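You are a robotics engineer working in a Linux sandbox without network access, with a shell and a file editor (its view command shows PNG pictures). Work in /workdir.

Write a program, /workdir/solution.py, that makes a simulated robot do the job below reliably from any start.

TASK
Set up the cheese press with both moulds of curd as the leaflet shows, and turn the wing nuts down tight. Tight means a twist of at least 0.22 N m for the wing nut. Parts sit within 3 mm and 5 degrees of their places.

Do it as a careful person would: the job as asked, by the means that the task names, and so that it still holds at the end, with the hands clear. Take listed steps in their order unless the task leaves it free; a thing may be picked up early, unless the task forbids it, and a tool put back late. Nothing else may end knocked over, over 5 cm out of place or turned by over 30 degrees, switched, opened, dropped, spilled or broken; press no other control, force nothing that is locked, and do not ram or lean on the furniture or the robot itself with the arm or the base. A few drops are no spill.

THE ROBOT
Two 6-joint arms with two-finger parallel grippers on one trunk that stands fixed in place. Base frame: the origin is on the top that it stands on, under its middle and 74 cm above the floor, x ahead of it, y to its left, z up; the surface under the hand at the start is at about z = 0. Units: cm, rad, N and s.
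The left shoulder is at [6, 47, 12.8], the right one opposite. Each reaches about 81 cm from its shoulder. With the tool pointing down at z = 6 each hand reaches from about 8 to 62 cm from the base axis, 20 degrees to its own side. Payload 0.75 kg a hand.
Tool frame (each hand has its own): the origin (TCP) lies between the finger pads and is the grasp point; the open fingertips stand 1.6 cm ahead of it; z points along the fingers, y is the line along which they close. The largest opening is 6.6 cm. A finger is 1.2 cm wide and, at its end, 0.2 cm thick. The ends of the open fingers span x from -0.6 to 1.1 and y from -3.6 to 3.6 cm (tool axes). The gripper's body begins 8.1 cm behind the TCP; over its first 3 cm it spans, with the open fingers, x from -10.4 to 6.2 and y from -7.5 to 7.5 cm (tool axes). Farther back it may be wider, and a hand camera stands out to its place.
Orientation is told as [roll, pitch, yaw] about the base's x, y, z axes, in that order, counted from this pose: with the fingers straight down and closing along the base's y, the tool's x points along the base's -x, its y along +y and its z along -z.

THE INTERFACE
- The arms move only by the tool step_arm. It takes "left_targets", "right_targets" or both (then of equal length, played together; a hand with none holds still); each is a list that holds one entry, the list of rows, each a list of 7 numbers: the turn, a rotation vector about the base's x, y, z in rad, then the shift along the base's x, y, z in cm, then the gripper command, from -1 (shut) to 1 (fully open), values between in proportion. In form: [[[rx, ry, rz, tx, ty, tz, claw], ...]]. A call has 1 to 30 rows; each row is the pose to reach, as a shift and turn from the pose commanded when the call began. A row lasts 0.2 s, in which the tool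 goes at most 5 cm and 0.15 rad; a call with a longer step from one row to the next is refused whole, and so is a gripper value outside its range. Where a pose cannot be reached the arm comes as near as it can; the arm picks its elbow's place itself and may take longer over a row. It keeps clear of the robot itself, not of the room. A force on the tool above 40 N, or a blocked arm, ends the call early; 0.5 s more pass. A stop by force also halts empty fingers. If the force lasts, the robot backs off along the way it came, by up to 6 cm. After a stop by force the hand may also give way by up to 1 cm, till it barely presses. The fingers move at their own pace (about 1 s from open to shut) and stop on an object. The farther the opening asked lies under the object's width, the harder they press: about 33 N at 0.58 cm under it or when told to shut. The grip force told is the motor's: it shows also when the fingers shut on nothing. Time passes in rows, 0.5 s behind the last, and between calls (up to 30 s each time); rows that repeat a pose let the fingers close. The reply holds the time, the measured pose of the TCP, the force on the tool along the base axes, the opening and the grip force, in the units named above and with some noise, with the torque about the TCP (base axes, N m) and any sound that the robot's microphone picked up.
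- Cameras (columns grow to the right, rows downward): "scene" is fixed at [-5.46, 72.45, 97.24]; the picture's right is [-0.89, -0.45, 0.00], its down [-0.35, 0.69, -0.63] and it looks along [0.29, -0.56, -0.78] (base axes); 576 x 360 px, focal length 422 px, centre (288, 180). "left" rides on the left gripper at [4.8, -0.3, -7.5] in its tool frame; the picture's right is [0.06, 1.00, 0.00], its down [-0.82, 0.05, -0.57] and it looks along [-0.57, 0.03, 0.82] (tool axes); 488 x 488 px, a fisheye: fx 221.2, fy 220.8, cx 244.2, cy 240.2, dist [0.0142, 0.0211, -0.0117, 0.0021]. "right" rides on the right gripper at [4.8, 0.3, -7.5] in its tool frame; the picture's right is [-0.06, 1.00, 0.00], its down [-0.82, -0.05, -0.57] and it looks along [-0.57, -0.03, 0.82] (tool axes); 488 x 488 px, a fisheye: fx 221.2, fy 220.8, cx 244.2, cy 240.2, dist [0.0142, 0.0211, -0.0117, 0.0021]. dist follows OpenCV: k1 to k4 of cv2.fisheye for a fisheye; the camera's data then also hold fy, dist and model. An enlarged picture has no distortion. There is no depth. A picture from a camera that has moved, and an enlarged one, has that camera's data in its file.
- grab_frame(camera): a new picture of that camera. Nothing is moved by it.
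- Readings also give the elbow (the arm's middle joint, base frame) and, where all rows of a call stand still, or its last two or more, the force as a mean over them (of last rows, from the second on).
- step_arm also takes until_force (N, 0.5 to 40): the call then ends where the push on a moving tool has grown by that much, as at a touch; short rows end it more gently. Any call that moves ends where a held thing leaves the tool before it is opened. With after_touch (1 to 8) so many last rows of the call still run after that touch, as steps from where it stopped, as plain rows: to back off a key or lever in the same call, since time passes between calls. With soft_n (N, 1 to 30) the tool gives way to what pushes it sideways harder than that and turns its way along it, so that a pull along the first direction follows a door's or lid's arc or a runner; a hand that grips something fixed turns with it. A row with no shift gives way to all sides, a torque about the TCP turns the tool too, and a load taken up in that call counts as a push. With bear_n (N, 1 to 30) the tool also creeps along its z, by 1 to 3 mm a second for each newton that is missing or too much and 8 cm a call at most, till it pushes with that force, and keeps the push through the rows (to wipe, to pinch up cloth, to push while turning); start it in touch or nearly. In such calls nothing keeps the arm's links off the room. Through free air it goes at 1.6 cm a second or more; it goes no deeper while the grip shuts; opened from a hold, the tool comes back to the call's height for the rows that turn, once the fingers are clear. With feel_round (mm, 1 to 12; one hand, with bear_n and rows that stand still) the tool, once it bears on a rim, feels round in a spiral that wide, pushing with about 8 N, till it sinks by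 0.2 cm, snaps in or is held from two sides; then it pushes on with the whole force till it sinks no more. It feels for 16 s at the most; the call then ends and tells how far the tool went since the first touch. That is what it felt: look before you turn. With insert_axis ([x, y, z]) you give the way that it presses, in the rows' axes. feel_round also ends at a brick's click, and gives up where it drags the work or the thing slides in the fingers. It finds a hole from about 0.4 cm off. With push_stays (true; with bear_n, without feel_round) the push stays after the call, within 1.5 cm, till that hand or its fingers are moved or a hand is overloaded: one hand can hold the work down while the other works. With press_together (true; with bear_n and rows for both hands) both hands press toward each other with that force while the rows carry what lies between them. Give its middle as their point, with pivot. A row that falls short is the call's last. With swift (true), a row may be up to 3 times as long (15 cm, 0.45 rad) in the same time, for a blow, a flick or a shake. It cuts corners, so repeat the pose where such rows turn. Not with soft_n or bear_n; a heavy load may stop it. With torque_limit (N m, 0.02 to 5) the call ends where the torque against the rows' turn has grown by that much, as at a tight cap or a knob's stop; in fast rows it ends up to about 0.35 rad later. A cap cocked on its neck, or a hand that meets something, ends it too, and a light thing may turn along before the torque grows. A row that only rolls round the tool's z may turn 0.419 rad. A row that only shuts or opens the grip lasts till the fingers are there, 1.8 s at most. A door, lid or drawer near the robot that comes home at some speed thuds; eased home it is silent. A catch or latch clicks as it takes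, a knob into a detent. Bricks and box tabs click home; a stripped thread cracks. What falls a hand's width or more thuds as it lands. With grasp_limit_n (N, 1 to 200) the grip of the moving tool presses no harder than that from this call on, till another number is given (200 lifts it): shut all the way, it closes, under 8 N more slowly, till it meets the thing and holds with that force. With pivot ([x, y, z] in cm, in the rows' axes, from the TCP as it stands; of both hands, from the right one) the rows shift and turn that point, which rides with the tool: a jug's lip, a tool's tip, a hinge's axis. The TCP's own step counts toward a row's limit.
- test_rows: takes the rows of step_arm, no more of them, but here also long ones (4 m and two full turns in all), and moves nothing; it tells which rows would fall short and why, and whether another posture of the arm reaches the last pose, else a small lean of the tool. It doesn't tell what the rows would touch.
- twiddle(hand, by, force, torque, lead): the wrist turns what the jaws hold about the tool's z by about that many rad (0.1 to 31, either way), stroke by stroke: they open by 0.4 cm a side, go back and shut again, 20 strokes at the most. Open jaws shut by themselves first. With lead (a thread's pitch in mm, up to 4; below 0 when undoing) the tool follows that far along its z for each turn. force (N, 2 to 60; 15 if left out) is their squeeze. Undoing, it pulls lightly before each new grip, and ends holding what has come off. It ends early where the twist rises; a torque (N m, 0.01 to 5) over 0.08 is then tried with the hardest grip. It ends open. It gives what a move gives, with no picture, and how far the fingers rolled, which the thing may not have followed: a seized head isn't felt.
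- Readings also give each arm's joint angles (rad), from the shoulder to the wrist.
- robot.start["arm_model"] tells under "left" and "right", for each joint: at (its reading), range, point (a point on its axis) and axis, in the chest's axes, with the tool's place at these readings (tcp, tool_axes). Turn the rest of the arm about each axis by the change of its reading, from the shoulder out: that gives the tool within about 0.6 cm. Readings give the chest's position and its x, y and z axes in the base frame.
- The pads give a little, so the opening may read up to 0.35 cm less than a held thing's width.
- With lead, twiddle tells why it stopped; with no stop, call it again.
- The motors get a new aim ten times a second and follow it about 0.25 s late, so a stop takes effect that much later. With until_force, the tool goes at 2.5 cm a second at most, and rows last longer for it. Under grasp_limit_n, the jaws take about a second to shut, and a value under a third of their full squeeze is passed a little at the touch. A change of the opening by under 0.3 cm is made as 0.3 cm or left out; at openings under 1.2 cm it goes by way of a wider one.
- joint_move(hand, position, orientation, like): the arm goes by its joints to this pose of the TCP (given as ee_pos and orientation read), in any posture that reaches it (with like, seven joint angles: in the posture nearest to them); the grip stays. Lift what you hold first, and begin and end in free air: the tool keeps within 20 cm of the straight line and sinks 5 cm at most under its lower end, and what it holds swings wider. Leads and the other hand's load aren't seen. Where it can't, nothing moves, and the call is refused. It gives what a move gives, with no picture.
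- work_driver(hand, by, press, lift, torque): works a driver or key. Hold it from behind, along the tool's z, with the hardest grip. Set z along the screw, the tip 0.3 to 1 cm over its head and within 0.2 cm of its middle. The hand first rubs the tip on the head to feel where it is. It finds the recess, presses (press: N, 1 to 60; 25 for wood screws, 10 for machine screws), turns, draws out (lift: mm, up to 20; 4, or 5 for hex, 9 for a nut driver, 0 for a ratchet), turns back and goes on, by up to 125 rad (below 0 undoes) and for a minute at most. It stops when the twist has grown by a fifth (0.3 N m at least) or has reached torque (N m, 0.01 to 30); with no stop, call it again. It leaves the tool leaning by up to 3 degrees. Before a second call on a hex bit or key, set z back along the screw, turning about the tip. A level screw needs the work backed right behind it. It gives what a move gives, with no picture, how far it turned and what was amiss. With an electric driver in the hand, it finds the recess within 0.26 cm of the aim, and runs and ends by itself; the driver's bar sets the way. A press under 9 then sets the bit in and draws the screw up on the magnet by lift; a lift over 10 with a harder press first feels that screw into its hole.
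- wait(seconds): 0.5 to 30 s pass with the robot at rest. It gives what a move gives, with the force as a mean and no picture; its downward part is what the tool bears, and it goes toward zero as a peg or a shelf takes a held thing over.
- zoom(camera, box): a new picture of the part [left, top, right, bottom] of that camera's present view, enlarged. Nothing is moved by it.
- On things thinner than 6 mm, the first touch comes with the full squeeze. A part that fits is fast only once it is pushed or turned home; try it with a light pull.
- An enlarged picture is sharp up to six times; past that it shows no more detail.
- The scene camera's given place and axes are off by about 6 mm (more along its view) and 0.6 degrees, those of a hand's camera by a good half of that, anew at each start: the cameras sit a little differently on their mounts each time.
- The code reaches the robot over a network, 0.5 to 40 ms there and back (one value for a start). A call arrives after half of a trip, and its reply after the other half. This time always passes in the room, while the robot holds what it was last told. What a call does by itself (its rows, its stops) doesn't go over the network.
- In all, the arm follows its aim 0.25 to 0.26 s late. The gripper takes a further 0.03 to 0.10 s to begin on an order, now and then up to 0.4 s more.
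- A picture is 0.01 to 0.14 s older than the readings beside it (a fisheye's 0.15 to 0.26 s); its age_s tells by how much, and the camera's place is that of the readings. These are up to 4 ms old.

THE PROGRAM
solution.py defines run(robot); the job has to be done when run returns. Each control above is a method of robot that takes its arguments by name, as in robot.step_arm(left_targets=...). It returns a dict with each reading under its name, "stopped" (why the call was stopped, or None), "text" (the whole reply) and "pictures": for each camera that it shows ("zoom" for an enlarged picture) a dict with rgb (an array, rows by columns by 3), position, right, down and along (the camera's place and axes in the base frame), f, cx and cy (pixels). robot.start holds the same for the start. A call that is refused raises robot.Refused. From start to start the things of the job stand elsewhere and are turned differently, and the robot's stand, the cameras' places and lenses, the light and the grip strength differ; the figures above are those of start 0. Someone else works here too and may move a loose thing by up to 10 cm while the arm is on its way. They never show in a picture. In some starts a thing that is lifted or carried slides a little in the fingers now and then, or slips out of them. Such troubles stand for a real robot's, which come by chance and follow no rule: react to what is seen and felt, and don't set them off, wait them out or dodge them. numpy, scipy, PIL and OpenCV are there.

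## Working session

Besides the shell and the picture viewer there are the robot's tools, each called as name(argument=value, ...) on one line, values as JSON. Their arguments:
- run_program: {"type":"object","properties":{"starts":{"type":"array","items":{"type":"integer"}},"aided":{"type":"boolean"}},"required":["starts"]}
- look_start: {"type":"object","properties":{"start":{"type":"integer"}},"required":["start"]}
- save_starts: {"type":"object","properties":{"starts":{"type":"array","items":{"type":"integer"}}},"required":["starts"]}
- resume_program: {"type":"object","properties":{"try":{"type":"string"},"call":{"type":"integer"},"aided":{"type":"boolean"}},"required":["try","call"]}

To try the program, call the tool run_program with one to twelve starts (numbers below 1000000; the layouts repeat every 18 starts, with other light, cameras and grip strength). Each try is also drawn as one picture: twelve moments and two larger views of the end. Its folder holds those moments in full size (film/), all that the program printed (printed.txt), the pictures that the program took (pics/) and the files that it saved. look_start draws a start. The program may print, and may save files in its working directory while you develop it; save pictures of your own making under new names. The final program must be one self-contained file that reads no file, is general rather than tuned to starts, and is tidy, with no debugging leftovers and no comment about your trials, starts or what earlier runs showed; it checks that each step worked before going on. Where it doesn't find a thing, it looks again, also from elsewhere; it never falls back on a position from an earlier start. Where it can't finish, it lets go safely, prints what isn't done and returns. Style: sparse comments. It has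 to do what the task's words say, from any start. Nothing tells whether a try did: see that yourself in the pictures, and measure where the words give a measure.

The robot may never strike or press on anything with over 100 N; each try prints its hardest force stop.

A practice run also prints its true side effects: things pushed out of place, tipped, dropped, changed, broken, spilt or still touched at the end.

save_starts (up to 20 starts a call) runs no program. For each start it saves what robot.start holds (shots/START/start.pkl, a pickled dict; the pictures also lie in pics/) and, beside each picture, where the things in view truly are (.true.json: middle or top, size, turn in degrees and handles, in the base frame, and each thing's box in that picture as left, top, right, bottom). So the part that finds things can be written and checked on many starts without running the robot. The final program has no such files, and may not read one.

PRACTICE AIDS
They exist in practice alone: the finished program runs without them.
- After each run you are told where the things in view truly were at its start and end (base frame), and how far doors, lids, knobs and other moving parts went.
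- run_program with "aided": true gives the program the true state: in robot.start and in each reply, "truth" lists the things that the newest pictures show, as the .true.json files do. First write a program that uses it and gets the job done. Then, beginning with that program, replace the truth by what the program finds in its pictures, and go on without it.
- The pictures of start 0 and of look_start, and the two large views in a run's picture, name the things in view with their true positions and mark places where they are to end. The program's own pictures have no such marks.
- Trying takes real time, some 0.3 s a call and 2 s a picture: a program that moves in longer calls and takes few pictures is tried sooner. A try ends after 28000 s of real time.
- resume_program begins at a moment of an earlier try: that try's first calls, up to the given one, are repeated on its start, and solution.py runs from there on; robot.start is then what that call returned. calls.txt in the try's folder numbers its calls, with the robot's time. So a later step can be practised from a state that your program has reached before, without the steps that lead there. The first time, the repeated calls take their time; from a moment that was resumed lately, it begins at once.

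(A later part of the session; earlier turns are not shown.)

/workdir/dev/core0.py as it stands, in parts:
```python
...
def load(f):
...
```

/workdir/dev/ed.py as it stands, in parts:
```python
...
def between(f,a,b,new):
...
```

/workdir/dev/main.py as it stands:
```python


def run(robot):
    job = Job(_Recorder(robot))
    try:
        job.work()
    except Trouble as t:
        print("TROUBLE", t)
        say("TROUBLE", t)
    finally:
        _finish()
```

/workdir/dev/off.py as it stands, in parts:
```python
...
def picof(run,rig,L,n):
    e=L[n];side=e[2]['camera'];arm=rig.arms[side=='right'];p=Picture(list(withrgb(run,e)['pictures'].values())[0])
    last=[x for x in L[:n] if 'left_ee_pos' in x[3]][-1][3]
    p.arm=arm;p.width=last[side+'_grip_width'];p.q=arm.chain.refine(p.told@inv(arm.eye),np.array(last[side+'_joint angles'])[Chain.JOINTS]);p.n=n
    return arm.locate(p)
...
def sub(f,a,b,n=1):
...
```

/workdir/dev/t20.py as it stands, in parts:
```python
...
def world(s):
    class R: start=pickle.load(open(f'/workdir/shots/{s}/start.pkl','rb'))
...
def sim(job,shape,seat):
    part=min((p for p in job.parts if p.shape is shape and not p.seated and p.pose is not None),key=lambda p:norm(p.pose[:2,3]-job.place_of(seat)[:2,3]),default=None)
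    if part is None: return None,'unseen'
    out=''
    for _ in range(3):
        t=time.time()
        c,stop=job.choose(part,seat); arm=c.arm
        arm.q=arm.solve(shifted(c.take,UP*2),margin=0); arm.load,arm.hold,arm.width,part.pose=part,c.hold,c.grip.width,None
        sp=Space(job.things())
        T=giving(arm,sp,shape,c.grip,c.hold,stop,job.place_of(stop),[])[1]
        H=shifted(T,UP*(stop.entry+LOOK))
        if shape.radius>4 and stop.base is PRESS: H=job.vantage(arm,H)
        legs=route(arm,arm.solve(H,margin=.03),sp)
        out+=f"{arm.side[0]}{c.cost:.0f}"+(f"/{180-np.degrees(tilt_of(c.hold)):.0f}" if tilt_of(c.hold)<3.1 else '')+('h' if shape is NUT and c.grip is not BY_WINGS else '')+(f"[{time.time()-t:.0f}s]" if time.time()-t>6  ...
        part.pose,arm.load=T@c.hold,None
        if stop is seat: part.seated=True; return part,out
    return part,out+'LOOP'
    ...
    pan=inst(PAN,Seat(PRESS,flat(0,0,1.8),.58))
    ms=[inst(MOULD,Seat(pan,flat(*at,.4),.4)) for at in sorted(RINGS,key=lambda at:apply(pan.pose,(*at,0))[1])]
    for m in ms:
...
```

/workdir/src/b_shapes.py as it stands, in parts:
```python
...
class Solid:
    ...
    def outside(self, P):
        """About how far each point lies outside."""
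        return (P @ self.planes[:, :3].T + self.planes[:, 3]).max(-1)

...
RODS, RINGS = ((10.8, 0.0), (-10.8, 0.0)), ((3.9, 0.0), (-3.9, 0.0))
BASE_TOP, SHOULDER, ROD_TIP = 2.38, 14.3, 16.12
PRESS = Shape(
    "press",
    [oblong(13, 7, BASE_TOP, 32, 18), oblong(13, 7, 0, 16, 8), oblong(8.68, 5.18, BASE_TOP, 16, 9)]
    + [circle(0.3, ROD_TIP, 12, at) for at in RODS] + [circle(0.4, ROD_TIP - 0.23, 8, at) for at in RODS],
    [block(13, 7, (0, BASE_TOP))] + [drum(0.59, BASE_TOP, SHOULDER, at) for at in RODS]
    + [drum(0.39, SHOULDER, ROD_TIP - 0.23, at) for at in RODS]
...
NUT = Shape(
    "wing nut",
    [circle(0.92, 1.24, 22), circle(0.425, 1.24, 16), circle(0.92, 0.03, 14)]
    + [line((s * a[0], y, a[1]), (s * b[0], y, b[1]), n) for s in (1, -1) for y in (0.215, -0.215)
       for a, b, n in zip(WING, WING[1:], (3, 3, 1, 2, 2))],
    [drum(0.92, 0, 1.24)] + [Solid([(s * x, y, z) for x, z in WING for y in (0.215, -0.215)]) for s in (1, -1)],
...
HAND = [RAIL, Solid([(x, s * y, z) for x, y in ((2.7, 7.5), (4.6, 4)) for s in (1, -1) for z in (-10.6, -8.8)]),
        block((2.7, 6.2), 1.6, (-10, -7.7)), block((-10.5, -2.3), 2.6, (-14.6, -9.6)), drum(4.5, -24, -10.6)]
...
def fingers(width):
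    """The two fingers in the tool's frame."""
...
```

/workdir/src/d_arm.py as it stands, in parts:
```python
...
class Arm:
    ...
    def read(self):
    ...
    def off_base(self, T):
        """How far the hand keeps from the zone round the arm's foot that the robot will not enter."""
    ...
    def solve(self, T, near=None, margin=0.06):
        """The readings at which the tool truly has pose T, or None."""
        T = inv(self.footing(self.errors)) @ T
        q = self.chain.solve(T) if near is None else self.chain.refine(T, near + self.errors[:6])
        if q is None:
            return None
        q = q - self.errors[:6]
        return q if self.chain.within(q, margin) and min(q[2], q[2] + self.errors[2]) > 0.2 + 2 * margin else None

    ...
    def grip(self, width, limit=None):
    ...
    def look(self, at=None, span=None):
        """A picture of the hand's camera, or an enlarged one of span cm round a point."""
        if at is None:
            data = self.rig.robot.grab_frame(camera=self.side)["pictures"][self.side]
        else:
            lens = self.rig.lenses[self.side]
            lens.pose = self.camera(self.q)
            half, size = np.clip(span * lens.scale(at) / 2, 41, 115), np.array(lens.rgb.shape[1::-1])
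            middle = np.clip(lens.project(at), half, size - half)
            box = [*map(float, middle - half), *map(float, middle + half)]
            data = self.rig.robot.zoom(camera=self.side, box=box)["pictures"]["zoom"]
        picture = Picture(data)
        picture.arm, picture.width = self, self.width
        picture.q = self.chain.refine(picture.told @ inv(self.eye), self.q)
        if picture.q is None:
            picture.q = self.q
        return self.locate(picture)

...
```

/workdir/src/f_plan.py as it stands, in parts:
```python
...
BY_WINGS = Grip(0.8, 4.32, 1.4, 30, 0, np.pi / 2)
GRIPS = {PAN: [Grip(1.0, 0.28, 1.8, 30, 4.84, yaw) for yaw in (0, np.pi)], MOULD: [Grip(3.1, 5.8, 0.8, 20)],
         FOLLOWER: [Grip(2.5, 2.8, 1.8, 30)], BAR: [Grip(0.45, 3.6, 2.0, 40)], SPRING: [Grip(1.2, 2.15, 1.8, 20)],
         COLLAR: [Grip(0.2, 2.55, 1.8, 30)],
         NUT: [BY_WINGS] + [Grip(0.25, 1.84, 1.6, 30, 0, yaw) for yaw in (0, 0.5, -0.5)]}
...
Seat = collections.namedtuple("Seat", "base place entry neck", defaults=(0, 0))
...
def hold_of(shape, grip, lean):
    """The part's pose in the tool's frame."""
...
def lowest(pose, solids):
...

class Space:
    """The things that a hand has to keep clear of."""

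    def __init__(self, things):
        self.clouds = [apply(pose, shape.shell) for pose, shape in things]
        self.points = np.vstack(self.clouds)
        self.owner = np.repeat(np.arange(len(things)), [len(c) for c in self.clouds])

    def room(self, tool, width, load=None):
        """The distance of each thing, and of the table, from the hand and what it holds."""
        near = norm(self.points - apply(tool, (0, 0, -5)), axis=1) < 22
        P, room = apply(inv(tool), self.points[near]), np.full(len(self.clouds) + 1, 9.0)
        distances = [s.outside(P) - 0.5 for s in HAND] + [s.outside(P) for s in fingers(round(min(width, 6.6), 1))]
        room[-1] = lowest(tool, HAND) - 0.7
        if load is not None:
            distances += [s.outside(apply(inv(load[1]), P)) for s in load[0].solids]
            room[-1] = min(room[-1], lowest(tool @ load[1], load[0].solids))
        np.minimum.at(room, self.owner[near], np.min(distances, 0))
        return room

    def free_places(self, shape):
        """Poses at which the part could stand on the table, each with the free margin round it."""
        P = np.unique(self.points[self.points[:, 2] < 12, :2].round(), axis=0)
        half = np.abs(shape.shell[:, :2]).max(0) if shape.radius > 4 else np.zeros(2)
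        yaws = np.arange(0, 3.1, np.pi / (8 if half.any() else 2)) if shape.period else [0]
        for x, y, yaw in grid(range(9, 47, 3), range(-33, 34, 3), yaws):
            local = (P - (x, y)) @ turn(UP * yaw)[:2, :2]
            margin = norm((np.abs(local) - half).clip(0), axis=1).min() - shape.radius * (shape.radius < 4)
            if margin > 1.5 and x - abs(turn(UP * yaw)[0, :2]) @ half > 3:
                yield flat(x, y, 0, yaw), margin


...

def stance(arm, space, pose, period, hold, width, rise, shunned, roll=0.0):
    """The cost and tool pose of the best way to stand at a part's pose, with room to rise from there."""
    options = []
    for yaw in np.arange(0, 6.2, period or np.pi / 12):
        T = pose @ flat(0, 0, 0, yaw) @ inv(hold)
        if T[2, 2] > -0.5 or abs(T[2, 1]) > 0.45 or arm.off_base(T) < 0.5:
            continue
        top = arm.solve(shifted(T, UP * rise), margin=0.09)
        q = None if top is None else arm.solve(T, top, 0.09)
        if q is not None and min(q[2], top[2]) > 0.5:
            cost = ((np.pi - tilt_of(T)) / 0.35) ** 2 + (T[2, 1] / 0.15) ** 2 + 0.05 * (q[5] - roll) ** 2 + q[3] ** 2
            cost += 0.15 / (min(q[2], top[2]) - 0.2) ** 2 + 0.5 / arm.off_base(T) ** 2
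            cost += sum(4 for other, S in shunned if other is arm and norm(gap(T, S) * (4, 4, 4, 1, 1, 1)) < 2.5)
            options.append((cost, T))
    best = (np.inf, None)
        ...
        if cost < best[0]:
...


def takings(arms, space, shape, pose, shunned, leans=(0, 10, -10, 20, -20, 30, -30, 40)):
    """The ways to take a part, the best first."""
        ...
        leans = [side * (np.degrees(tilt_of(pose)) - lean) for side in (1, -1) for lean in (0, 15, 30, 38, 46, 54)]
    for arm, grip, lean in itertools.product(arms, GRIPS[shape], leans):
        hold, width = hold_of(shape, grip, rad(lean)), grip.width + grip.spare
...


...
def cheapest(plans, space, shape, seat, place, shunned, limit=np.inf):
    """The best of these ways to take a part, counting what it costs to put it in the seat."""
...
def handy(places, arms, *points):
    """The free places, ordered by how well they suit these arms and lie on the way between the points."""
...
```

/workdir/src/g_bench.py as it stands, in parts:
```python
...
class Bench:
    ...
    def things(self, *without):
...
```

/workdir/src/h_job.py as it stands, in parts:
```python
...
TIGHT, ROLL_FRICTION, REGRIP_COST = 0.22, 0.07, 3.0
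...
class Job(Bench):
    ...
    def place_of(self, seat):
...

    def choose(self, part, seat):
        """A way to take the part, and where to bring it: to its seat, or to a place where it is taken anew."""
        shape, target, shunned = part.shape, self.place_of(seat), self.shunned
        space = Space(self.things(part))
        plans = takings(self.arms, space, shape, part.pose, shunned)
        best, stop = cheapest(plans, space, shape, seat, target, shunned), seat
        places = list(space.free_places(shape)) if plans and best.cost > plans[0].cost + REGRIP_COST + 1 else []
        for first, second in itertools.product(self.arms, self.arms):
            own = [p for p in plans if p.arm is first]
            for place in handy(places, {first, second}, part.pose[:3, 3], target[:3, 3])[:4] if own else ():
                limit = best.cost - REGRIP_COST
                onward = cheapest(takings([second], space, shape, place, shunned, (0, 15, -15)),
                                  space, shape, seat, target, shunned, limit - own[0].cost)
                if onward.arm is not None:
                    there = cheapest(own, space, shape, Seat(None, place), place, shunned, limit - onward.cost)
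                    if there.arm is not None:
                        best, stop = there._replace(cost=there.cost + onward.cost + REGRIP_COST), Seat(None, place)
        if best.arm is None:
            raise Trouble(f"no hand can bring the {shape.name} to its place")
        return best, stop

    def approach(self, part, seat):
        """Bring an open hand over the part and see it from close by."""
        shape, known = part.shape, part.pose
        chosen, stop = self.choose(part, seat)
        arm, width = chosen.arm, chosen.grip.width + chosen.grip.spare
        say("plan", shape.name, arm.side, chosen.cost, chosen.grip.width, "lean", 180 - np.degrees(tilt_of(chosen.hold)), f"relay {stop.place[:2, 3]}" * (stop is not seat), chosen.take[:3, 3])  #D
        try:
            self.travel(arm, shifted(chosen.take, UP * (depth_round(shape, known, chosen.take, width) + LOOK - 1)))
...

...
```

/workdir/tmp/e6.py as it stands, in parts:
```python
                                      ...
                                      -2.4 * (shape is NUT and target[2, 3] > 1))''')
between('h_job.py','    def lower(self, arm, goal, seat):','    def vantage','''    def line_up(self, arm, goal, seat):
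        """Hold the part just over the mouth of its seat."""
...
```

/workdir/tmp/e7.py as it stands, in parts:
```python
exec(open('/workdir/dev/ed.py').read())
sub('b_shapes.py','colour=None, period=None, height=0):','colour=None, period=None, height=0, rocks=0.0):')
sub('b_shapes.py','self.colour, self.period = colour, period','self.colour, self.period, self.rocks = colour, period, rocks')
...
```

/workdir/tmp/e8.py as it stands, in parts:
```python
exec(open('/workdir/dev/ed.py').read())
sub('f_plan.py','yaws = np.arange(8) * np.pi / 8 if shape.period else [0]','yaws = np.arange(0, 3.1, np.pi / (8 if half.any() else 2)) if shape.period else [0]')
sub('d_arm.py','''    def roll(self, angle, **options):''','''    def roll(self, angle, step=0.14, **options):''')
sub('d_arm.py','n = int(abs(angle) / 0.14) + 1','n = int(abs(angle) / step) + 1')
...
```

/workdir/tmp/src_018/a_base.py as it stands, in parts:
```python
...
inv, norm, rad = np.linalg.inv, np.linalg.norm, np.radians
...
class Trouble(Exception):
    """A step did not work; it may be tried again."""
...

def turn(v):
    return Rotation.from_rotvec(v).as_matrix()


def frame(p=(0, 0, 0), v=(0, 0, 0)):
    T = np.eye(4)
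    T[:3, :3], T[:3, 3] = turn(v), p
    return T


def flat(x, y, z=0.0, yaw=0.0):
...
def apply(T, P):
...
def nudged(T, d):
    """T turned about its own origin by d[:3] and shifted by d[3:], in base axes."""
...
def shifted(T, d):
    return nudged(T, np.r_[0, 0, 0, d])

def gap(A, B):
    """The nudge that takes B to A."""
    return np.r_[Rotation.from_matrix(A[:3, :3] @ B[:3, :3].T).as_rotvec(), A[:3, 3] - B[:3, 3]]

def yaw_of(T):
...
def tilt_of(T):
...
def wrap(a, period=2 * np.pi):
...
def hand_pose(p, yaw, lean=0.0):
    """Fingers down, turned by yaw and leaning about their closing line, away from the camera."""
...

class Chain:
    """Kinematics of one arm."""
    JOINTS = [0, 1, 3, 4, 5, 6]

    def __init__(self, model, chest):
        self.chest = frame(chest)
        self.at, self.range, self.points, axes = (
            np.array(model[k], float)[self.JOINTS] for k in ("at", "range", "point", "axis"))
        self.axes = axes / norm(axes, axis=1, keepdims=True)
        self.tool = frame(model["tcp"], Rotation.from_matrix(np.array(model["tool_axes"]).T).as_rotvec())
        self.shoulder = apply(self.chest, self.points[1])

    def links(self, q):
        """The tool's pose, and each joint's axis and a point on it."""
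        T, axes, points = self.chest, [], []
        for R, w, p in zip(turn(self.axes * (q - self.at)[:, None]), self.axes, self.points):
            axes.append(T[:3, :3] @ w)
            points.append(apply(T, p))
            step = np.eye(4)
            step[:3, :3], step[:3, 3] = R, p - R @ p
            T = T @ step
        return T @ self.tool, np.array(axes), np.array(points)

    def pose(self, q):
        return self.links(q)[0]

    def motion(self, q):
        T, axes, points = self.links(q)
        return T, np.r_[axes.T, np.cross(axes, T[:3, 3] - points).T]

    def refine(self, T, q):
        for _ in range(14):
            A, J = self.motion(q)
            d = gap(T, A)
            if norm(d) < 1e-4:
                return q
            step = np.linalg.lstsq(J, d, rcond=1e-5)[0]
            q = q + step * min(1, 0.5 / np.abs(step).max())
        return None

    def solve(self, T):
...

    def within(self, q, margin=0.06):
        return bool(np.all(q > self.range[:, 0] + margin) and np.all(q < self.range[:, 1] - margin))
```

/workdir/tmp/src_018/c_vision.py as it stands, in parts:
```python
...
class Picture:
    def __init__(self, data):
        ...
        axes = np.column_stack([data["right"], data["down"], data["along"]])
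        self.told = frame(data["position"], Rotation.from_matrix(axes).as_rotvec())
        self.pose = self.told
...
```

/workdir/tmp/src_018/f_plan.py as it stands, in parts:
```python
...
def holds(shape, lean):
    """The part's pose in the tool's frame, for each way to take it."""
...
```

View /workdir/start0/pics/000_scene.png

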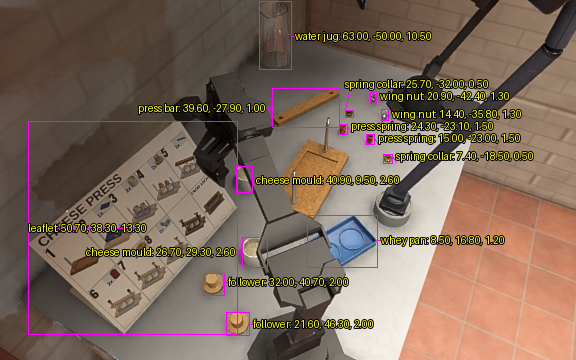

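```bash
cd /workdir && cat dev/ed.py build.sh && cat > /tmp/k.py <<'E'
exec(open('/workdir/dev/t20.py').read().split("if __name__")[0])
np.set_printoptions(precision=4)
for s in (0,5):
  job=world(s)
  for a in job.arms:
    T,ax,pt=a.chain.links(np.zeros(6)); print(T,ax,pt,a.chain.range.T,sep='\n')
  print(job.rig.reply['arm_model']['left'])
E
python /tmp/k.py
```

```text
def sub(f,a,b,n=1):
    f='/workdir/src/'+f
    s=open(f).read(); assert a in s,(f,a); open(f,'w').write(s.replace(a,b) if n==0 else s.replace(a,b,n))
def between(f,a,b,new):
    f='/workdir/src/'+f
    s=open(f).read(); i=s.index(a); j=s.index(b,i+1) if b else len(s); open(f,'w').write(s[:i]+new+s[j:])
#!/bin/bash
cd /workdir && cat src/*.py dev/debug.py ${1:-dev/main.py} > solution.py && python -c "exec(open('solution.py').read())" && wc -l solution.py
[[ 1.      0.0007 -0.0008 11.9325]
 [-0.0007  1.      0.0001 47.006 ]
 [ 0.0008 -0.0001  1.     92.797 ]
 [ 0.      0.      0.      1.    ]]
[[ 0.      0.     -1.    ]
 [ 0.      1.      0.    ]
 [ 0.      1.      0.    ]
 [ 0.     -0.     -1.    ]
 [ 0.      1.     -0.    ]
 [ 0.     -0.0001 -1.    ]]
[[ 5.99   47.      8.01  ]
 [ 5.99   47.     12.81  ]
 [11.9445 47.0013 42.8147]
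 [11.9423 46.9948 62.8153]
 [11.9405 47.0025 72.8138]
 [11.9344 47.006  83.2955]]
[[-3.0543 -1.8151  0.0349 -3.0543 -1.8326 -3.0543]
 [ 3.0543  1.2217  3.1067  3.0543  2.1991  3.0543]]
[[  1.      -0.001   -0.0007  11.936 ]
 [  0.001    1.       0.     -47.0034]
 [  0.0007  -0.       1.      92.7933]
 [  0.       0.       0.       1.    ]]
[[ 0.      0.      1.    ]
 [-0.      1.      0.    ]
 [-0.      1.     -0.    ]
 [ 0.0001 -0.0001  1.    ]
 [-0.0001  1.      0.    ]
 [ 0.0001  0.      1.    ]]
[[  5.99   -47.       8.01  ]
 [  5.99   -47.      12.81  ]
 [ 11.9484 -46.998   42.8096]
 [ 11.9506 -46.9956  62.8051]
 [ 11.9438 -46.9994  72.8107]
 [ 11.9418 -46.9963  83.2921]]
[[-3.0543 -1.8151  0.0349 -3.0543 -1.8326 -3.0543]
 [ 3.0543  1.2217  3.1067  3.0543  2.1991  3.0543]]
{'at': [0.63216, -0.15987, 0.0, 1.38387, 0.00035, 1.93592, 0.63024], 'range': [[-3.05433, 3.05433], [-1.81514, 1.22173], [0.0, 0.0], [0.03491, 3.10669], [-3.05433, 3.05433], [-1.8326, 2.19911], [-3.05433, 3.05433]], 'point': [[6.0, 47.0, -4.8], [6.0, 47.0, 0.0], [6.0, 47.0, 0.0], [6.89, 46.35, 30.57], [22.06, 35.23, 37.37], [29.65, 29.68, 40.77], [29.5, 29.79, 30.29]], 'axis': [[0.0, 0.0, -1.0], [0.5909, 0.8067, 0.0], [0.0, 0.0, 0.0], [0.5909, 0.8067, 0.0], [-0.7587, 0.5557, -0.3399], [0.591, 0.8067, -0.0003], [0.0149, -0.0106, 0.9998]], 'slides': [False, False, False, False, False, False, False], 'tcp': [29.36, 29.89, 20.79], 'tool_axes': [[-0.9999, 0.0012, 0.0142], [0.0014, 0.9999, 0.0106], [-0.0141, 0.0106, -0.9998]]}
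[[ 1.      0.0007 -0.0008 11.9449]
 [-0.0007  1.      0.     47.0118]
 [ 0.0008 -0.      1.     92.7971]
 [ 0.      0.      0.      1.    ]]
[[ 0.      0.     -1.    ]
 [ 0.      1.      0.    ]
 [ 0.      1.     -0.    ]
 [-0.     -0.0001 -1.    ]
 [-0.      1.     -0.0001]
 [ 0.     -0.0001 -1.    ]]
[[ 6.     47.01    8.01  ]
 [ 6.     47.01   12.81  ]
 [11.9508 47.0125 42.8194]
 [11.9523 47.0093 62.8226]
 [11.9582 47.0146 72.8238]
 [11.9568 47.0073 83.2956]]
[[-3.0543 -1.8151  0.0349 -3.0543 -1.8326 -3.0543]
 [ 3.0543  1.2217  3.1067  3.0543  2.1991  3.0543]]
[[  1.      -0.0008  -0.0008  11.9404]
 [  0.0008   1.      -0.     -46.9901]
 [  0.0008   0.       1.      92.7934]
 [  0.       0.       0.       1.    ]]
[[ 0.      0.      1.    ]
 [-0.      1.      0.    ]
 [-0.      1.     -0.    ]
 [-0.0001  0.      1.    ]
 [-0.      1.      0.    ]
 [-0.0001 -0.      1.    ]]
[[  6.     -46.99     8.01  ]
 [  6.     -46.99    12.81  ]
 [ 11.9584 -46.988   42.8096]
 [ 11.9572 -46.9856  62.8051]
 [ 11.9487 -46.9894  72.8107]
 [ 11.9513 -46.9945  83.2923]]
[[-3.0543 -1.8151  0.0349 -3.0543 -1.8326 -3.0543]
 [ 3.0543  1.2217  3.1067  3.0543  2.1991  3.0543]]
{'at': [0.63338, -0.16581, 0.0, 1.44705, -0.00017, 1.87902, 0.63129], 'range': [[-3.05433, 3.05433], [-1.81514, 1.22173], [0.0, 0.0], [0.03491, 3.10669], [-3.05433, 3.05433], [-1.8326, 2.19911], [-3.05433, 3.05433]], 'point': [[6.0, 47.0, -4.8], [6.0, 47.0, 0.0], [6.0, 47.0, 0.0], [6.74, 46.46, 30.58], [22.19, 35.11, 36.29], [29.92, 29.44, 39.14], [29.76, 29.55, 28.67]], 'axis': [[0.0, 0.0, -1.0], [0.5919, 0.806, 0.0], [0.0, 0.0, 0.0], [0.5919, 0.806, 0.0], [-0.7725, 0.5672, -0.2855], [0.5918, 0.8061, 0.0002], [0.0149, -0.0112, 0.9998]], 'slides': [False, False, False, False, False, False, False], 'tcp': [29.63, 29.66,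 19.17], 'tool_axes': [[-0.9999, 0.0012, 0.0141], [0.0014, 0.9999, 0.0111], [-0.0141, 0.0112, -0.9998]]}
```

```bash
cd /workdir && cat > /tmp/e.py <<'E'
exec(open('/workdir/dev/ed.py').read())
sub('a_base.py','''def turn(v):
    return Rotation.from_rotvec(v).as_matrix()
''','''def turn(v):
    return cv2.Rodrigues(np.array(v, float))[0] if np.ndim(v) == 1 else Rotation.from_rotvec(v).as_matrix()


def turn_of(R):
    axis, cosine = np.array([R[2, 1] - R[1, 2], R[0, 2] - R[2, 0], R[1, 0] - R[0, 1]]) / 2, (R.trace() - 1) / 2
    if cosine < -0.9:
        return Rotation.from_matrix(R).as_rotvec()
    return axis * np.arctan2(norm(axis), cosine) / max(norm(axis), 1e-15)
''')
sub('a_base.py','''    return np.r_[Rotation.from_matrix(A[:3, :3] @ B[:3, :3].T).as_rotvec(), A[:3, 3] - B[:3, 3]]''','''    return np.concatenate([turn_of(A[:3, :3] @ B[:3, :3].T), A[:3, 3] - B[:3, 3]])''')
sub('a_base.py','''    return nudged(T, np.r_[0, 0, 0, d])''','''    return frame(d) @ T''')
between('a_base.py','class Chain:','    def within','''class Chain:
    """Kinematics of one arm."""
    JOINTS = [0, 1, 3, 4, 5, 6]

    def __init__(self, model, chest):
        self.chest = frame(chest)
        self.at, self.range, self.points, axes = (
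            np.array(model[k], float)[self.JOINTS] for k in ("at", "range", "point", "axis"))
        self.axes = axes / norm(axes, axis=1, keepdims=True)
        self.tool = frame(model["tcp"], turn_of(np.array(model["tool_axes"]).T))
        tool, axes, points = self.links(np.zeros(6))
        self.from_zero, self.signs, self.shoulder, self.wrist = inv(tool), np.sign(axes.sum(1)), points[1], points[4]
        upper, fore = points[2] - points[1], points[4] - points[2]
        self.upper, self.fore, self.kink = norm(upper), norm(fore), np.arctan2(upper[0], upper[2])

    def links(self, q):
        """The tool's pose, and each joint's axis and a point on it."""
        T, axes, points = self.chest, [], []
        for angle, w, p in zip(q - self.at, self.axes, self.points):
            axes.append(T[:3, :3] @ w)
            points.append(apply(T, p))
            step = frame(p, angle * w)
            step[:3, 3] -= step[:3, :3] @ p
            T = T @ step
        return T @ self.tool, np.array(axes), np.array(points)

    def pose(self, q):
        return self.links(q)[0]

    def motion(self, q):
        T, axes, points = self.links(q)
        return T, np.r_[axes.T, np.cross(axes, T[:3, 3] - points).T]

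    def solve(self, T, near):
        """Joint angles for T with the elbow up and the wrist set as in near, or None."""
        moved = T @ self.from_zero
        x, y, z = apply(moved, self.wrist) - self.shoulder
        cosine = (x * x + y * y + z * z - self.upper ** 2 - self.fore ** 2) / (2 * self.upper * self.fore)
        if abs(cosine) > 0.99 or np.hypot(x, y) < 6:
            return None
        bearing, bend = np.arctan2(y, x), np.arccos(cosine)
        upper = np.arctan2(np.hypot(x, y), z) - np.arctan2(self.fore * np.sin(bend), self.upper + self.fore * cosine)
        M = turn((0, -upper - bend, 0)) @ turn((0, 0, -bearing)) @ moved[:3, :3]
        twist, pitch, roll = np.arctan2(M[1, 2], M[0, 2]), np.arccos(min(M[2, 2], 1)), np.arctan2(M[2, 1], -M[2, 0])
        if np.cos(twist - self.signs[3] * near[3]) < 0:
            twist, pitch, roll = twist + np.pi, -pitch, roll + np.pi
        return near + wrap(self.signs * (bearing, upper - self.kink, bend + self.kink, twist, pitch, roll) - near)

''')
sub('d_arm.py','''        q = self.chain.solve(T) if near is None else self.chain.refine(T, near + self.errors[:6])
''','''        q = self.chain.solve(T, np.zeros(6) if near is None else near)
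''')
sub('d_arm.py','picture.q = self.chain.refine(picture.told @ inv(self.eye), self.q)','picture.q = self.chain.solve(picture.told @ inv(self.eye), self.q)')
sub('c_vision.py','Rotation.from_matrix(axes).as_rotvec()','turn_of(axes)')
E
python /tmp/e.py; sed -i 's/arm.chain.refine(p.told/arm.chain.solve(p.told/' dev/off.py
cat > /tmp/k.py <<'E'
exec(open('/workdir/dev/t20.py').read().split("if __name__")[0])
np.set_printoptions(precision=4)
job=world(0)
rng=np.random.default_rng(0)
for a in job.arms:
    c=a.chain; E=[]
    for i in range(300):
        q=np.array([0,.3,1.6,0,1.2,0])+rng.uniform(-1,1,6)*(1,.5,.8,.7,.6,3)
        s=c.solve(c.pose(q),np.zeros(6))
        if s is None: continue
        E.append(np.r_[s-q,gap(c.pose(s),c.pose(q))])
    print(len(E),np.abs(E).max(0))
import timeit
T=c.pose(q)
for f in (lambda:a.solve(T),lambda:a.tool(q),lambda:gap(T,T),lambda:a.off_base(T)): print(timeit.timeit(f,number=300)/300*1e6)
sp=Space(job.things()); print(len(sp.points),timeit.timeit(lambda:sp.room(hand_pose((20,0,10),0),5),number=100)*1e4)
E
python /tmp/k.py; grep -n "turn_of\|from_matrix" src/*.py | head -20
```

```text
300 [0.0006 0.0006 0.0014 0.0005 0.0007 0.0005 0.0002 0.0002 0.0002 0.0199 0.0189 0.019 ]
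300 [0.0005 0.0004 0.0009 0.0004 0.0007 0.0004 0.0002 0.0003 0.0002 0.012  0.0139 0.0089]
60.4673433372227
106.74821000066004
12.141740001728369
38.655329996496825
25200 2003.7852300083614
src/a_base.py:25:def turn_of(R):
src/a_base.py:28:        return Rotation.from_matrix(R).as_rotvec()
src/a_base.py:60:    return np.concatenate([turn_of(A[:3, :3] @ B[:3, :3].T), A[:3, 3] - B[:3, 3]])
src/a_base.py:94:        self.tool = frame(model["tcp"], turn_of(np.array(model["tool_axes"]).T))
src/c_vision.py:12:        self.told = frame(data["position"], turn_of(axes))
```

```bash
cd /workdir && cat > /tmp/e.py <<'E'
exec(open('/workdir/dev/ed.py').read())
sub('b_shapes.py','''        return (P @ self.planes[:, :3].T + self.planes[:, 3]).max(-1)''','''        return (self.planes[:, :3] @ P.T + self.planes[:, 3:]).max(0)''')
between('f_plan.py','class Space:','    def free_places','''class Space:
    """The things that a hand has to keep clear of."""

    def __init__(self, things):
        clouds = [apply(pose, shape.shell) for pose, shape in things]
        self.points, self.count = np.vstack(clouds), len(things)
        self.owner, self.squares = np.repeat(np.arange(self.count), [len(c) for c in clouds]), norm(self.points, axis=1) ** 2

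    def room(self, tool, width, load=None):
        """The distance of each thing, and of the table, from the hand and what it holds."""
        room = np.r_[np.full(self.count, 9.0), lowest(tool, HAND) - 0.7]
        bodies = [(tool, solid, 0.5) for solid in HAND] + [(tool, solid, 0) for solid in fingers(round(min(width, 6.6), 1))]
        if load is not None:
            bodies += [(tool @ load[1], solid, 0) for solid in load[0].solids]
            room[-1] = min(room[-1], lowest(tool @ load[1], load[0].solids))
        for pose, solid, spare in bodies:
            middle = apply(pose, solid.middle)
            near = np.flatnonzero(self.squares - self.points @ (2 * middle) < (solid.radius + 3.5) ** 2 - middle @ middle)
            if len(near):
                np.minimum.at(room, self.owner[near], solid.outside((self.points[near] - pose[:3, 3]) @ pose[:3, :3]) - spare)
        return room

''')
E
python /tmp/e.py; python /tmp/k.py | tail -1; cat > /tmp/p.py <<'E'
import cProfile,pstats,sys
sys.argv=['x','10']
cProfile.run(open('/workdir/dev/t20.py').read(),'/tmp/prof')
pstats.Stats('/tmp/prof').sort_stats('cumtime').print_stats(18)
E
python /tmp/p.py | cut -c1-200 | grep -v '^$'
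```

```text
25200 347.3660499912512
10 wh:l3 mo:l1 mo:l1 fo:l5 fo:l4 ba:r1 sp:r7/30 sp:r1 co:r5/20 co:r2 wi:no hand can bring the wing nut to its place wi:r6/10h>r1
Tue Dec 29 23:27:17 2026    /tmp/prof
         6672070 function calls (6655638 primitive calls) in 12.175 seconds
   Ordered by: cumulative time
   List reduced from 2606 to 18 due to restriction <18>
   ncalls  tottime  percall  cumtime  percall filename:lineno(function)
    517/1    0.034    0.000   12.176   12.176 {built-in method builtins.exec}
       12    0.000    0.000   11.615    0.968 <string>:39(inst)
       12    0.001    0.000   11.614    0.968 <string>:19(sim)
       13    0.001    0.000    8.752    0.673 <string>:1292(choose)
      765    0.138    0.000    8.740    0.011 <string>:1028(stance)
    17420    4.922    0.000    7.864    0.000 <string>:948(room)
       53    0.009    0.000    6.029    0.114 <string>:1051(takings)
      232    0.001    0.000    2.789    0.012 <string>:1065(giving)
       57    0.001    0.000    2.439    0.043 <string>:1073(cheapest)
       12    0.007    0.001    2.427    0.202 <string>:991(route)
      528    0.001    0.000    2.261    0.004 {built-in method builtins.all}
     3335    0.038    0.000    2.256    0.001 <string>:998(safe)
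     3557    0.004    0.000    2.187    0.001 <string>:1023(<genexpr>)
    13128    0.054    0.000    1.064    0.000 <string>:531(solve)
    91213    0.135    0.000    0.956    0.000 <string>:32(frame)
   277180    0.822    0.000    0.852    0.000 <string>:42(apply)
   115338    0.133    0.000    0.828    0.000 <string>:21(turn)
```

```bash
cd /workdir && cat > /tmp/k.py <<'E'
exec(open('/workdir/dev/t20.py').read().split("if __name__")[0])
for s in range(18):
    job=world(s); a=job.arms[1]
    for p in job.parts:
        if p.pose is None: print(s,'unseen',p.shape.name); continue
        if p.shape is NUT:
            d=p.pose[:2,3]-a.chain.shoulder[:2]
            sp=Space(job.things(p,*[x for x in job.parts if x.shape is not NUT]))
            pl=takings(job.arms,sp,NUT,p.pose,[],(0,10,-10,20,-20,30,-30,40,-40,-50))
            print(s,p.pose[:2,3],'r %.1f bearing %.0f wings off radial %.0f'%(norm(d),np.degrees(np.arctan2(d[1],d[0])),np.degrees(wrap(yaw_of(p.pose)-np.arctan2(d[1],d[0]),np.pi))),
              [(x.arm.side[0],'%.1f'%x.cost,'W' if x.grip is BY_WINGS else x.grip.yaw,'%.0f'%(180-np.degrees(tilt_of(x.hold)))) for x in pl[:4]])
E
python /tmp/k.py
```

```text
0 [ 14.4 -35.8] r 14.0 bearing 53 wings off radial 42 [('r', '1.8', -0.5, '10'), ('r', '2.3', -0.5, '20'), ('r', '3.6', -0.5, '30'), ('r', '5.6', -0.5, '40')]
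0 [ 20.9 -42.4] r 15.6 bearing 17 wings off radial 75 [('r', '0.4', 'W', '10'), ('r', '0.8', 'W', '0'), ('r', '1.2', 'W', '20'), ('r', '2.5', 'W', '30')]
1 [ 14.1 -29.2] r 19.5 bearing 66 wings off radial 42 [('r', '0.3', 'W', '0'), ('r', '0.5', 'W', '10'), ('r', '0.8', 'W', '10'), ('r', '1.1', -0.5, '0')]
1 [ 17.8 -22.3] r 27.4 bearing 65 wings off radial 44 [('r', '0.1', 'W', '0'), ('r', '0.4', 'W', '10'), ('r', '0.5', 'W', '10'), ('r', '1.1', -0.5, '0')]
2 [ 13.4 -36.3] r 13.0 bearing 55 wings off radial 36 [('r', '2.5', -0.5, '10'), ('r', '2.6', -0.5, '20'), ('r', '3.9', -0.5, '30'), ('r', '5.9', -0.5, '40')]
2 [ 31.  -39.9] r 26.0 bearing 16 wings off radial -85 [('r', '0.1', 'W', '0'), ('r', '0.3', 'W', '10'), ('r', '0.3', 'W', '10'), ('r', '1.1', 'W', '20')]
3 [  4.9 -32.8] r 14.3 bearing 94 wings off radial 26 [('r', '1.5', -0.5, '10'), ('r', '2.2', -0.5, '20'), ('r', '2.5', 0, '20'), ('r', '3.1', 0, '10')]
3 [ 20.6 -41.7] r 15.5 bearing 20 wings off radial -86 [('r', '0.4', 'W', '10'), ('r', '0.6', 'W', '0'), ('r', '1.1', 'W', '20'), ('r', '2.4', 'W', '30')]
4 [  9.3 -30.9] r 16.4 bearing 78 wings off radial 26 [('r', '1.4', -0.5, '10'), ('r', '1.4', 0, '10'), ('r', '1.6', -0.5, '0'), ('r', '1.6', 0, '0')]
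4 [ 23.2 -43.4] r 17.6 bearing 12 wings off radial -88 [('r', '0.1', 'W', '0'), ('r', '0.3', 'W', '10'), ('r', '1.1', 'W', '20'), ('r', '2.3', 'W', '30')]
5 [ 20.9 -41.8] r 15.8 bearing 19 wings off radial 51 [('r', '1.4', -0.5, '10'), ('r', '1.5', 'W', '20'), ('r', '1.9', 'W', '20'), ('r', '2.1', 'W', '10')]
5 [ 34.2 -42.6] r 28.5 bearing 9 wings off radial -83 [('r', '0.1', 'W', '0'), ('r', '0.3', 'W', '10'), ('r', '0.3', 'W', '10'), ('r', '1.1', 'W', '20')]
6 [ 18.9 -36.8] r 16.4 bearing 38 wings off radial 33 [('r', '1.4', -0.5, '10'), ('r', '1.6', 0, '10'), ('r', '1.6', -0.5, '0'), ('r', '2.2', -0.5, '20')]
6 [ 26.1 -41.5] r 20.8 bearing 15 wings off radial 78 [('r', '0.1', 'W', '0'), ('r', '0.3', 'W', '10'), ('r', '0.4', 'W', '10'), ('r', '1.1', 'W', '20')]
7 [  7.2 -32.6] r 14.4 bearing 85 wings off radial 8 [('r', '1.5', 0, '10'), ('r', '1.8', -0.5, '10'), ('r', '2.2', 0, '20'), ('r', '2.3', -0.5, '20')]
7 [ 34.  -46.6] r 28.0 bearing 1 wings off radial 85 [('r', '0.1', 'W', '0'), ('r', '0.3', 'W', '10'), ('r', '0.3', 'W', '10'), ('r', '1.1', 'W', '20')]
8 [  4.9 -33.4] r 13.6 bearing 95 wings off radial 14 [('r', '2.1', -0.5, '10'), ('r', '2.1', 0, '10'), ('r', '2.5', -0.5, '20'), ('r', '2.5', 0, '20')]
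8 [ 18.3 -36.4] r 16.2 bearing 41 wings off radial 65 [('r', '0.5', 'W', '10'), ('r', '0.6', 'W', '0'), ('r', '1.2', 'W', '20'), ('r', '1.7', -0.5, '10')]
9 [ 12.5 -31.7] r 16.6 bearing 67 wings off radial 12 [('r', '1.4', 0, '10'), ('r', '1.4', -0.5, '10'), ('r', '1.6', -0.5, '0'), ('r', '1.6', 0, '0')]
9 [ 23.1 -36.7] r 20.0 bearing 31 wings off radial -76 [('r', '0.1', 'W', '0'), ('r', '0.3', 'W', '10'), ('r', '0.5', 'W', '10'), ('r', '1.1', 'W', '20')]
10 [  8.6 -31.9] r 15.3 bearing 80 wings off radial -1 [('r', '1.4', 0, '10'), ('r', '1.7', 0.5, '10'), ('r', '1.8', -0.5, '10'), ('r', '2.1', 0, '20')]
10 [ 17.8 -39. ] r 14.2 bearing 34 wings off radial 31 [('r', '1.5', -0.5, '10'), ('r', '2.2', -0.5, '20'), ('r', '2.9', 0, '20'), ('r', '3.5', -0.5, '30')]
11 [ 22.9 -25. ] r 27.7 bearing 52 wings off radial 68 [('r', '0.1', 'W', '0'), ('r', '0.4', 'W', '10'), ('r', '0.4', 'W', '10'), ('r', '1.1', -0.5, '0')]
11 [ 18.6 -16.2] r 33.3 bearing 68 wings off radial 44 [('r', '0.2', 'W', '0'), ('r', '0.4', 'W', '10'), ('r', '0.5', 'W', '10'), ('r', '1.1', -0.5, '0')]
12 [ 10.1 -32.8] r 14.8 bearing 74 wings off radial 6 [('r', '1.4', 0, '10'), ('r', '1.7', -0.5, '10'), ('r', '2.2', 0, '20'), ('r', '2.3', -0.5, '20')]
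12 [ 24.7 -37.2] r 21.1 bearing 28 wings off radial -84 [('r', '0.1', 'W', '0'), ('r', '0.3', 'W', '10'), ('r', '0.4', 'W', '10'), ('r', '1.1', 'W', '20')]
13 [  2.2 -34.6] r 13.0 bearing 107 wings off radial 26 [('r', '2.1', -0.5, '10'), ('r', '2.5', -0.5, '20'), ('r', '3.8', -0.5, '30'), ('r', '5.7', -0.5, '40')]
13 [ 30.7 -42.2] r 25.2 bearing 11 wings off radial 87 [('r', '0.1', 'W', '0'), ('r', '0.3', 'W', '10'), ('r', '0.3', 'W', '10'), ('r', '1.1', 'W', '20')]
14 [  9.2 -30.1] r 17.2 bearing 79 wings off radial -10 [('r', '1.3', 0, '0'), ('r', '1.3', 0.5, '0'), ('r', '1.4', 0, '10'), ('r', '1.4', 0.5, '10')]
14 [ 18.4 -33.6] r 18.2 bearing 47 wings off radial 60 [('r', '0.2', 'W', '0'), ('r', '0.4', 'W', '10'), ('r', '0.9', 'W', '10'), ('r', '1.1', 'W', '20')]
15 [ 20.2 -30.8] r 21.6 bearing 49 wings off radial 64 [('r', '0.2', 'W', '0'), ('r', '0.4', 'W', '10'), ('r', '0.5', 'W', '10'), ('r', '1.3', 'W', '20')]
15 [ 25.  -30.6] r 25.1 bearing 41 wings off radial 42 [('r', '0.2', 'W', '0'), ('r', '0.5', 'W', '10'), ('r', '0.6', 'W', '10'), ('r', '1.2', 'W', '20')]
16 [ 20.9 -40.2] r 16.4 bearing 25 wings off radial 77 [('r', '0.4', 'W', '0'), ('r', '0.4', 'W', '10'), ('r', '1.1', 'W', '20'), ('r', '2.4', 'W', '30')]
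16 [ 13.4 -34. ] r 15.0 bearing 60 wings off radial 36 [('r', '1.4', -0.5, '10'), ('r', '2.2', -0.5, '20'), ('r', '2.6', 0, '20'), ('r', '3.5', 0, '20')]
17 [  6.5 -26.7] r 20.3 bearing 89 wings off radial 36 [('r', '0.2', 'W', '0'), ('r', '0.4', 'W', '10'), ('r', '0.6', 'W', '10'), ('r', '1.1', -0.5, '0')]
17 [ 17.3 -32.3] r 18.5 bearing 52 wings off radial 26 [('r', '0.7', 'W', '10'), ('r', '0.9', 'W', '10'), ('r', '1.1', 'W', '0'), ('r', '1.1', -0.5, '0')]
```

```bash
cd /workdir && cat > /tmp/k.py <<'E'
exec(open('/workdir/dev/t20.py').read().split("if __name__")[0])
job=world(10); a=job.arms[1]
for p in job.parts:
    if p.shape is not NUT: p.pose=None
p=min((p for p in job.parts if p.shape is NUT),key=lambda p:p.pose[0,3])
sp=Space(job.things(p))
seat=Seat(PRESS,flat(*RODS[1],15.3),ROD_TIP-15.3); target=job.place_of(seat)
pl=takings(job.arms,sp,NUT,p.pose,[])
print([(x.arm.side[0],'%.1f'%x.cost,'W' if x.grip is BY_WINGS else x.grip.yaw,'%.0f'%(180-np.degrees(tilt_of(x.hold)))) for x in pl])
for place in handy(list(sp.free_places(NUT)),{a},p.pose[:3,3],target[:3,3])[:8]:
    on=takings([a],sp,NUT,place,[],(0,15,-15))
    print(place[:2,3],yaw_of(place),cheapest(on,sp,NUT,seat,target,[]).cost,cheapest(pl,sp,NUT,Seat(None,place),place,[]).cost,[(round(x.cost,1),x.grip is BY_WINGS, hold_of(NUT,BY_WINGS,0)[:3,3],x.hold[:3,3]) for x in on[:2]])
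E
python /tmp/k.py
```

```text
[('r', '1.4', 0, '10'), ('r', '1.7', 0.5, '10'), ('r', '1.8', -0.5, '10'), ('r', '2.1', 0, '20'), ('r', '2.2', 0.5, '20'), ('r', '2.3', -0.5, '20'), ('r', '3.2', 0.5, '20'), ('r', '3.3', -0.5, '20'), ('r', '3.4', 0, '30'), ('r', '3.5', 0.5, '30'), ('r', '3.6', -0.5, '30'), ('r', '3.9', 0.5, '30'), ('r', '4.0', -0.5, '30')]
[ 18. -24.] 0.0 0.5613829373175643 1.7906364456246264 [(np.float64(0.3), True, array([0.  , 0.  , 2.46]), array([0.  , 0.  , 2.46])), (np.float64(0.8), True, array([0.  , 0.  , 2.46]), array([0.37, 0.  , 2.52]))]
[ 18. -24.] 1.5707963267948966 0.406973426472944 2.0488453663228823 [(np.float64(0.1), True, array([0.  , 0.  , 2.46]), array([0.  , 0.  , 2.46])), (np.float64(0.7), True, array([0.  , 0.  , 2.46]), array([-0.37,  0.  ,  2.52]))]
[ 21. -24.] 0.0 0.5673381184649899 1.7798905322655347 [(np.float64(0.3), True, array([0.  , 0.  , 2.46]), array([0.  , 0.  , 2.46])), (np.float64(0.8), True, array([0.  , 0.  , 2.46]), array([0.37, 0.  , 2.52]))]
[ 21. -24.] 1.5707963267948966 0.39734538023523175 2.02685340414245 [(np.float64(0.1), True, array([0.  , 0.  , 2.46]), array([0.  , 0.  , 2.46])), (np.float64(0.7), True, array([0.  , 0.  , 2.46]), array([-0.37,  0.  ,  2.52]))]
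[  9. -21.] 0.0 0.34413236926086666 1.8552370852136943 [(np.float64(0.1), True, array([0.  , 0.  , 2.46]), array([0.  , 0.  , 2.46])), (np.float64(0.6), True, array([0.  , 0.  , 2.46]), array([0.37, 0.  , 2.52]))]
[  9. -21.] 1.5707963267948966 0.462243519996297 1.7278808905745042 [(np.float64(0.2), True, array([0.  , 0.  , 2.46]), array([0.  , 0.  , 2.46])), (np.float64(0.8), True, array([0.  , 0.  , 2.46]), array([-0.37, -0.  ,  2.52]))]
[ 15. -24.] 0.0 0.34591614820673644 1.8048149773280922 [(np.float64(0.1), True, array([0.  , 0.  , 2.46]), array([0.  , 0.  , 2.46])), (np.float64(0.7), True, array([0.  , 0.  , 2.46]), array([-0.37,  0.  ,  2.52]))]
[ 15. -24.] 1.5707963267948966 0.4213835514162939 1.7722293896856922 [(np.float64(0.2), True, array([0.  , 0.  , 2.46]), array([0.  , 0.  , 2.46])), (np.float64(0.8), True, array([0.  , 0.  , 2.46]), array([-0.37,  0.  ,  2.52]))]
```

```bash
cd /workdir && cat > /tmp/e.py <<'E'
exec(open('/workdir/dev/ed.py').read())
between('h_job.py','    def choose(self','    def approach','''    def choose(self, part, seat):
        """A way to take the part, and where to bring it: to its seat, or to a place where it is taken anew."""
        shape, target, shunned = part.shape, self.place_of(seat), self.shunned
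        space = Space(self.things(part))
        plans = takings(self.arms, space, shape, part.pose, shunned)
        best, stop = cheapest(plans, space, shape, seat, target, shunned), seat
        places = list(space.free_places(shape)) if plans and best.cost > plans[0].cost + REGRIP_COST + 1 else []
        for first, second in itertools.product(self.arms, self.arms):
            own = [p for p in plans if p.arm is first]
            if not own or not within_reach(second, target):
                continue
            for rank, place in enumerate(handy(places, {first, second}, part.pose[:3, 3], target[:3, 3])[:40]):
                limit = best.cost - REGRIP_COST
                if limit < own[0].cost + 0.3 * rank:
                    break
                onward = cheapest(takings([second], space, shape, place, shunned, (0, 15, -15)),
                                  space, shape, seat, target, shunned, limit - own[0].cost)
                if onward.arm is not None:
                    there = cheapest(own, space, shape, Seat(None, place), place, shunned, limit - onward.cost)
                    if there.arm is not None:
                        best, stop = there._replace(cost=there.cost + onward.cost + REGRIP_COST), Seat(None, place)
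        return best, stop

''')
sub('h_job.py','''        chosen, stop = self.choose(part, seat)
        arm, width''','''        chosen, stop = self.choose(part, seat)
        if chosen.arm is None:
            raise Trouble(f"no hand can bring the {shape.name} to its place")
        arm, width''')
sub('f_plan.py','''def stance(''','''def within_reach(arm, pose):
    return norm(pose[:3, 3] - arm.chain.shoulder) < 72


def stance(''')
sub('f_plan.py','''    for arm, grip, lean in itertools.product(arms, GRIPS[shape], leans):''','''    for arm, grip, lean in itertools.product([arm for arm in arms if within_reach(arm, pose)], GRIPS[shape], leans):''')
E
python /tmp/e.py; sed -i "s/        c,stop=job.choose(part,seat); arm=c.arm/        c,stop=job.choose(part,seat); arm=c.arm\n        if arm is None: return None,out+'NOPLAN'/; s/(f\"\[{time.time()-t:.0f}s\]\" if time.time()-t>6/(f\"[{time.time()-t:.0f}s]\" if time.time()-t>4/; s/+('>' if stop is not seat else '')/+(f'>{stop.place[0,3]:.0f},{stop.place[1,3]:.0f}>' if stop is not seat else '')/" dev/t20.py
sed -i 's/    ms=\[inst(MOULD/    if pan is None: print(s,outs); continue\n    ms=[inst(MOULD/' dev/t20.py
(python dev/t20.py 0 1 2 3 4 5 6 7 8 > /tmp/a.txt 2>&1 & python dev/t20.py 9 10 11 12 13 14 15 16 17 > /tmp/b.txt 2>&1; wait); cat /tmp/a.txt /tmp/b.txt
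```

```text
0 wh:l3 mo:l1 mo:l1 fo:l4 fo:l4 ba:r1 sp:r6[4s]>12,6>l2 sp:r1 co:l5/20 co:r2 wi:r12/10h>12,6>l5 wi:r2
1 wh:l3 mo:l1 mo:l1 fo:l3 fo:l4 ba:r6>12,9>l1 sp:l2 sp:r2/10 co:l4/20 co:r3/10 wi:r5>15,-3>l2 wi:r2
2 wh:l3 mo:l2/10 mo:l1 fo:l4/10 fo:l4 ba:r2/10 sp:l3/10 sp:r3/10 co:r6[4s]>15,-3>l2 co:r2 wi:r8/10h>15,0>l1 wi:r1
3 wh:l3 mo:l1 mo:l1 fo:l4 fo:l4 ba:r1 sp:r6[5s]>12,6>l2 sp:r1 co:r7[6s]>12,-9>l3 co:r2 wi:r11/10h>12,6>l5 wi:r1
4 ['wh:there is no free way for the hand']
5 wh:l3 mo:l2/10 mo:l1 fo:l4/10 fo:l4 ba:r2/10 sp:r5>15,3>l2 sp:r1 co:r6[4s]>15,-3>l2 co:r2 wi:r7/10h>15,0>l1 wi:r1
6 wh:l3 mo:l2/10 mo:l1 fo:l4/10 fo:l4 ba:r2/10 sp:l4/20 sp:r1 co:r6>15,-3>l2 co:r2 wi:r6/10h>15,0>l1 wi:r1
7 ['wh:there is no free way for the hand']
8 wh:l3 mo:l1 mo:l1 fo:l4 fo:l4 ba:r1 sp:r5/20 sp:r2 co:r5/20 co:r2 wi:r7/10h>33,0>l1 wi:r1
9 wh:l3 mo:l1 mo:l1 fo:l4 fo:l4 ba:r1 sp:r6[5s]>12,6>l2 sp:r1 co:r6[5s]>12,-9>l3 co:r2 wi:r8/10h>9,-9>l3 wi:r1
10 wh:l3 mo:l1 mo:l1 fo:l5 fo:l4 ba:r1 sp:r7/30[4s] sp:r1 co:r5/20 co:r2 wi:r9/10h>9,12>l1 wi:r6/10h>24,-27>r1
11 wh:l3 mo:l1 mo:l1 fo:l3 fo:l4 ba:r5>15,6>l1 sp:l3 sp:r2/10 co:l2 co:r3/10 wi:r5>15,-3>l2 wi:r2
12 wh:l3 mo:l2/10 mo:l1 fo:l4/10 fo:l4 ba:r2/10 sp:l3/10 sp:r1 co:r6[5s]>15,-3>l2 co:r2 wi:r7/10h>15,0>l1 wi:r1
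13 wh:l3 mo:l2/10 mo:l2 fo:l5/10 fo:l4 ba:r1 sp:r3/10 sp:r2 co:r3/10 co:r2 wi:r13/10h>33,-3>l2 wi:r1
14 wh:l3 mo:l1 mo:l1 fo:l4 fo:l4 ba:r2/10 sp:l4/20 sp:r2 co:r6[6s]>12,-9>l3 co:r2 wi:r8/10h>9,-9>l3 wi:r1
15 wh:l3 mo:l1 mo:l1 fo:l3 fo:l4 ba:r5/10>12,12>l1 sp:l2 sp:r2/10 co:l2 co:r3/10 wi:r5>15,-3>l2 wi:r2
16 ['wh:there is no free way for the hand']
17 wh:l3 mo:l1 mo:l1 fo:l4 fo:l4 ba:r2/10 sp:l6/20 sp:r2/10 co:l3/10 co:r2 wi:r7>9,-9>l3 wi:r2
```

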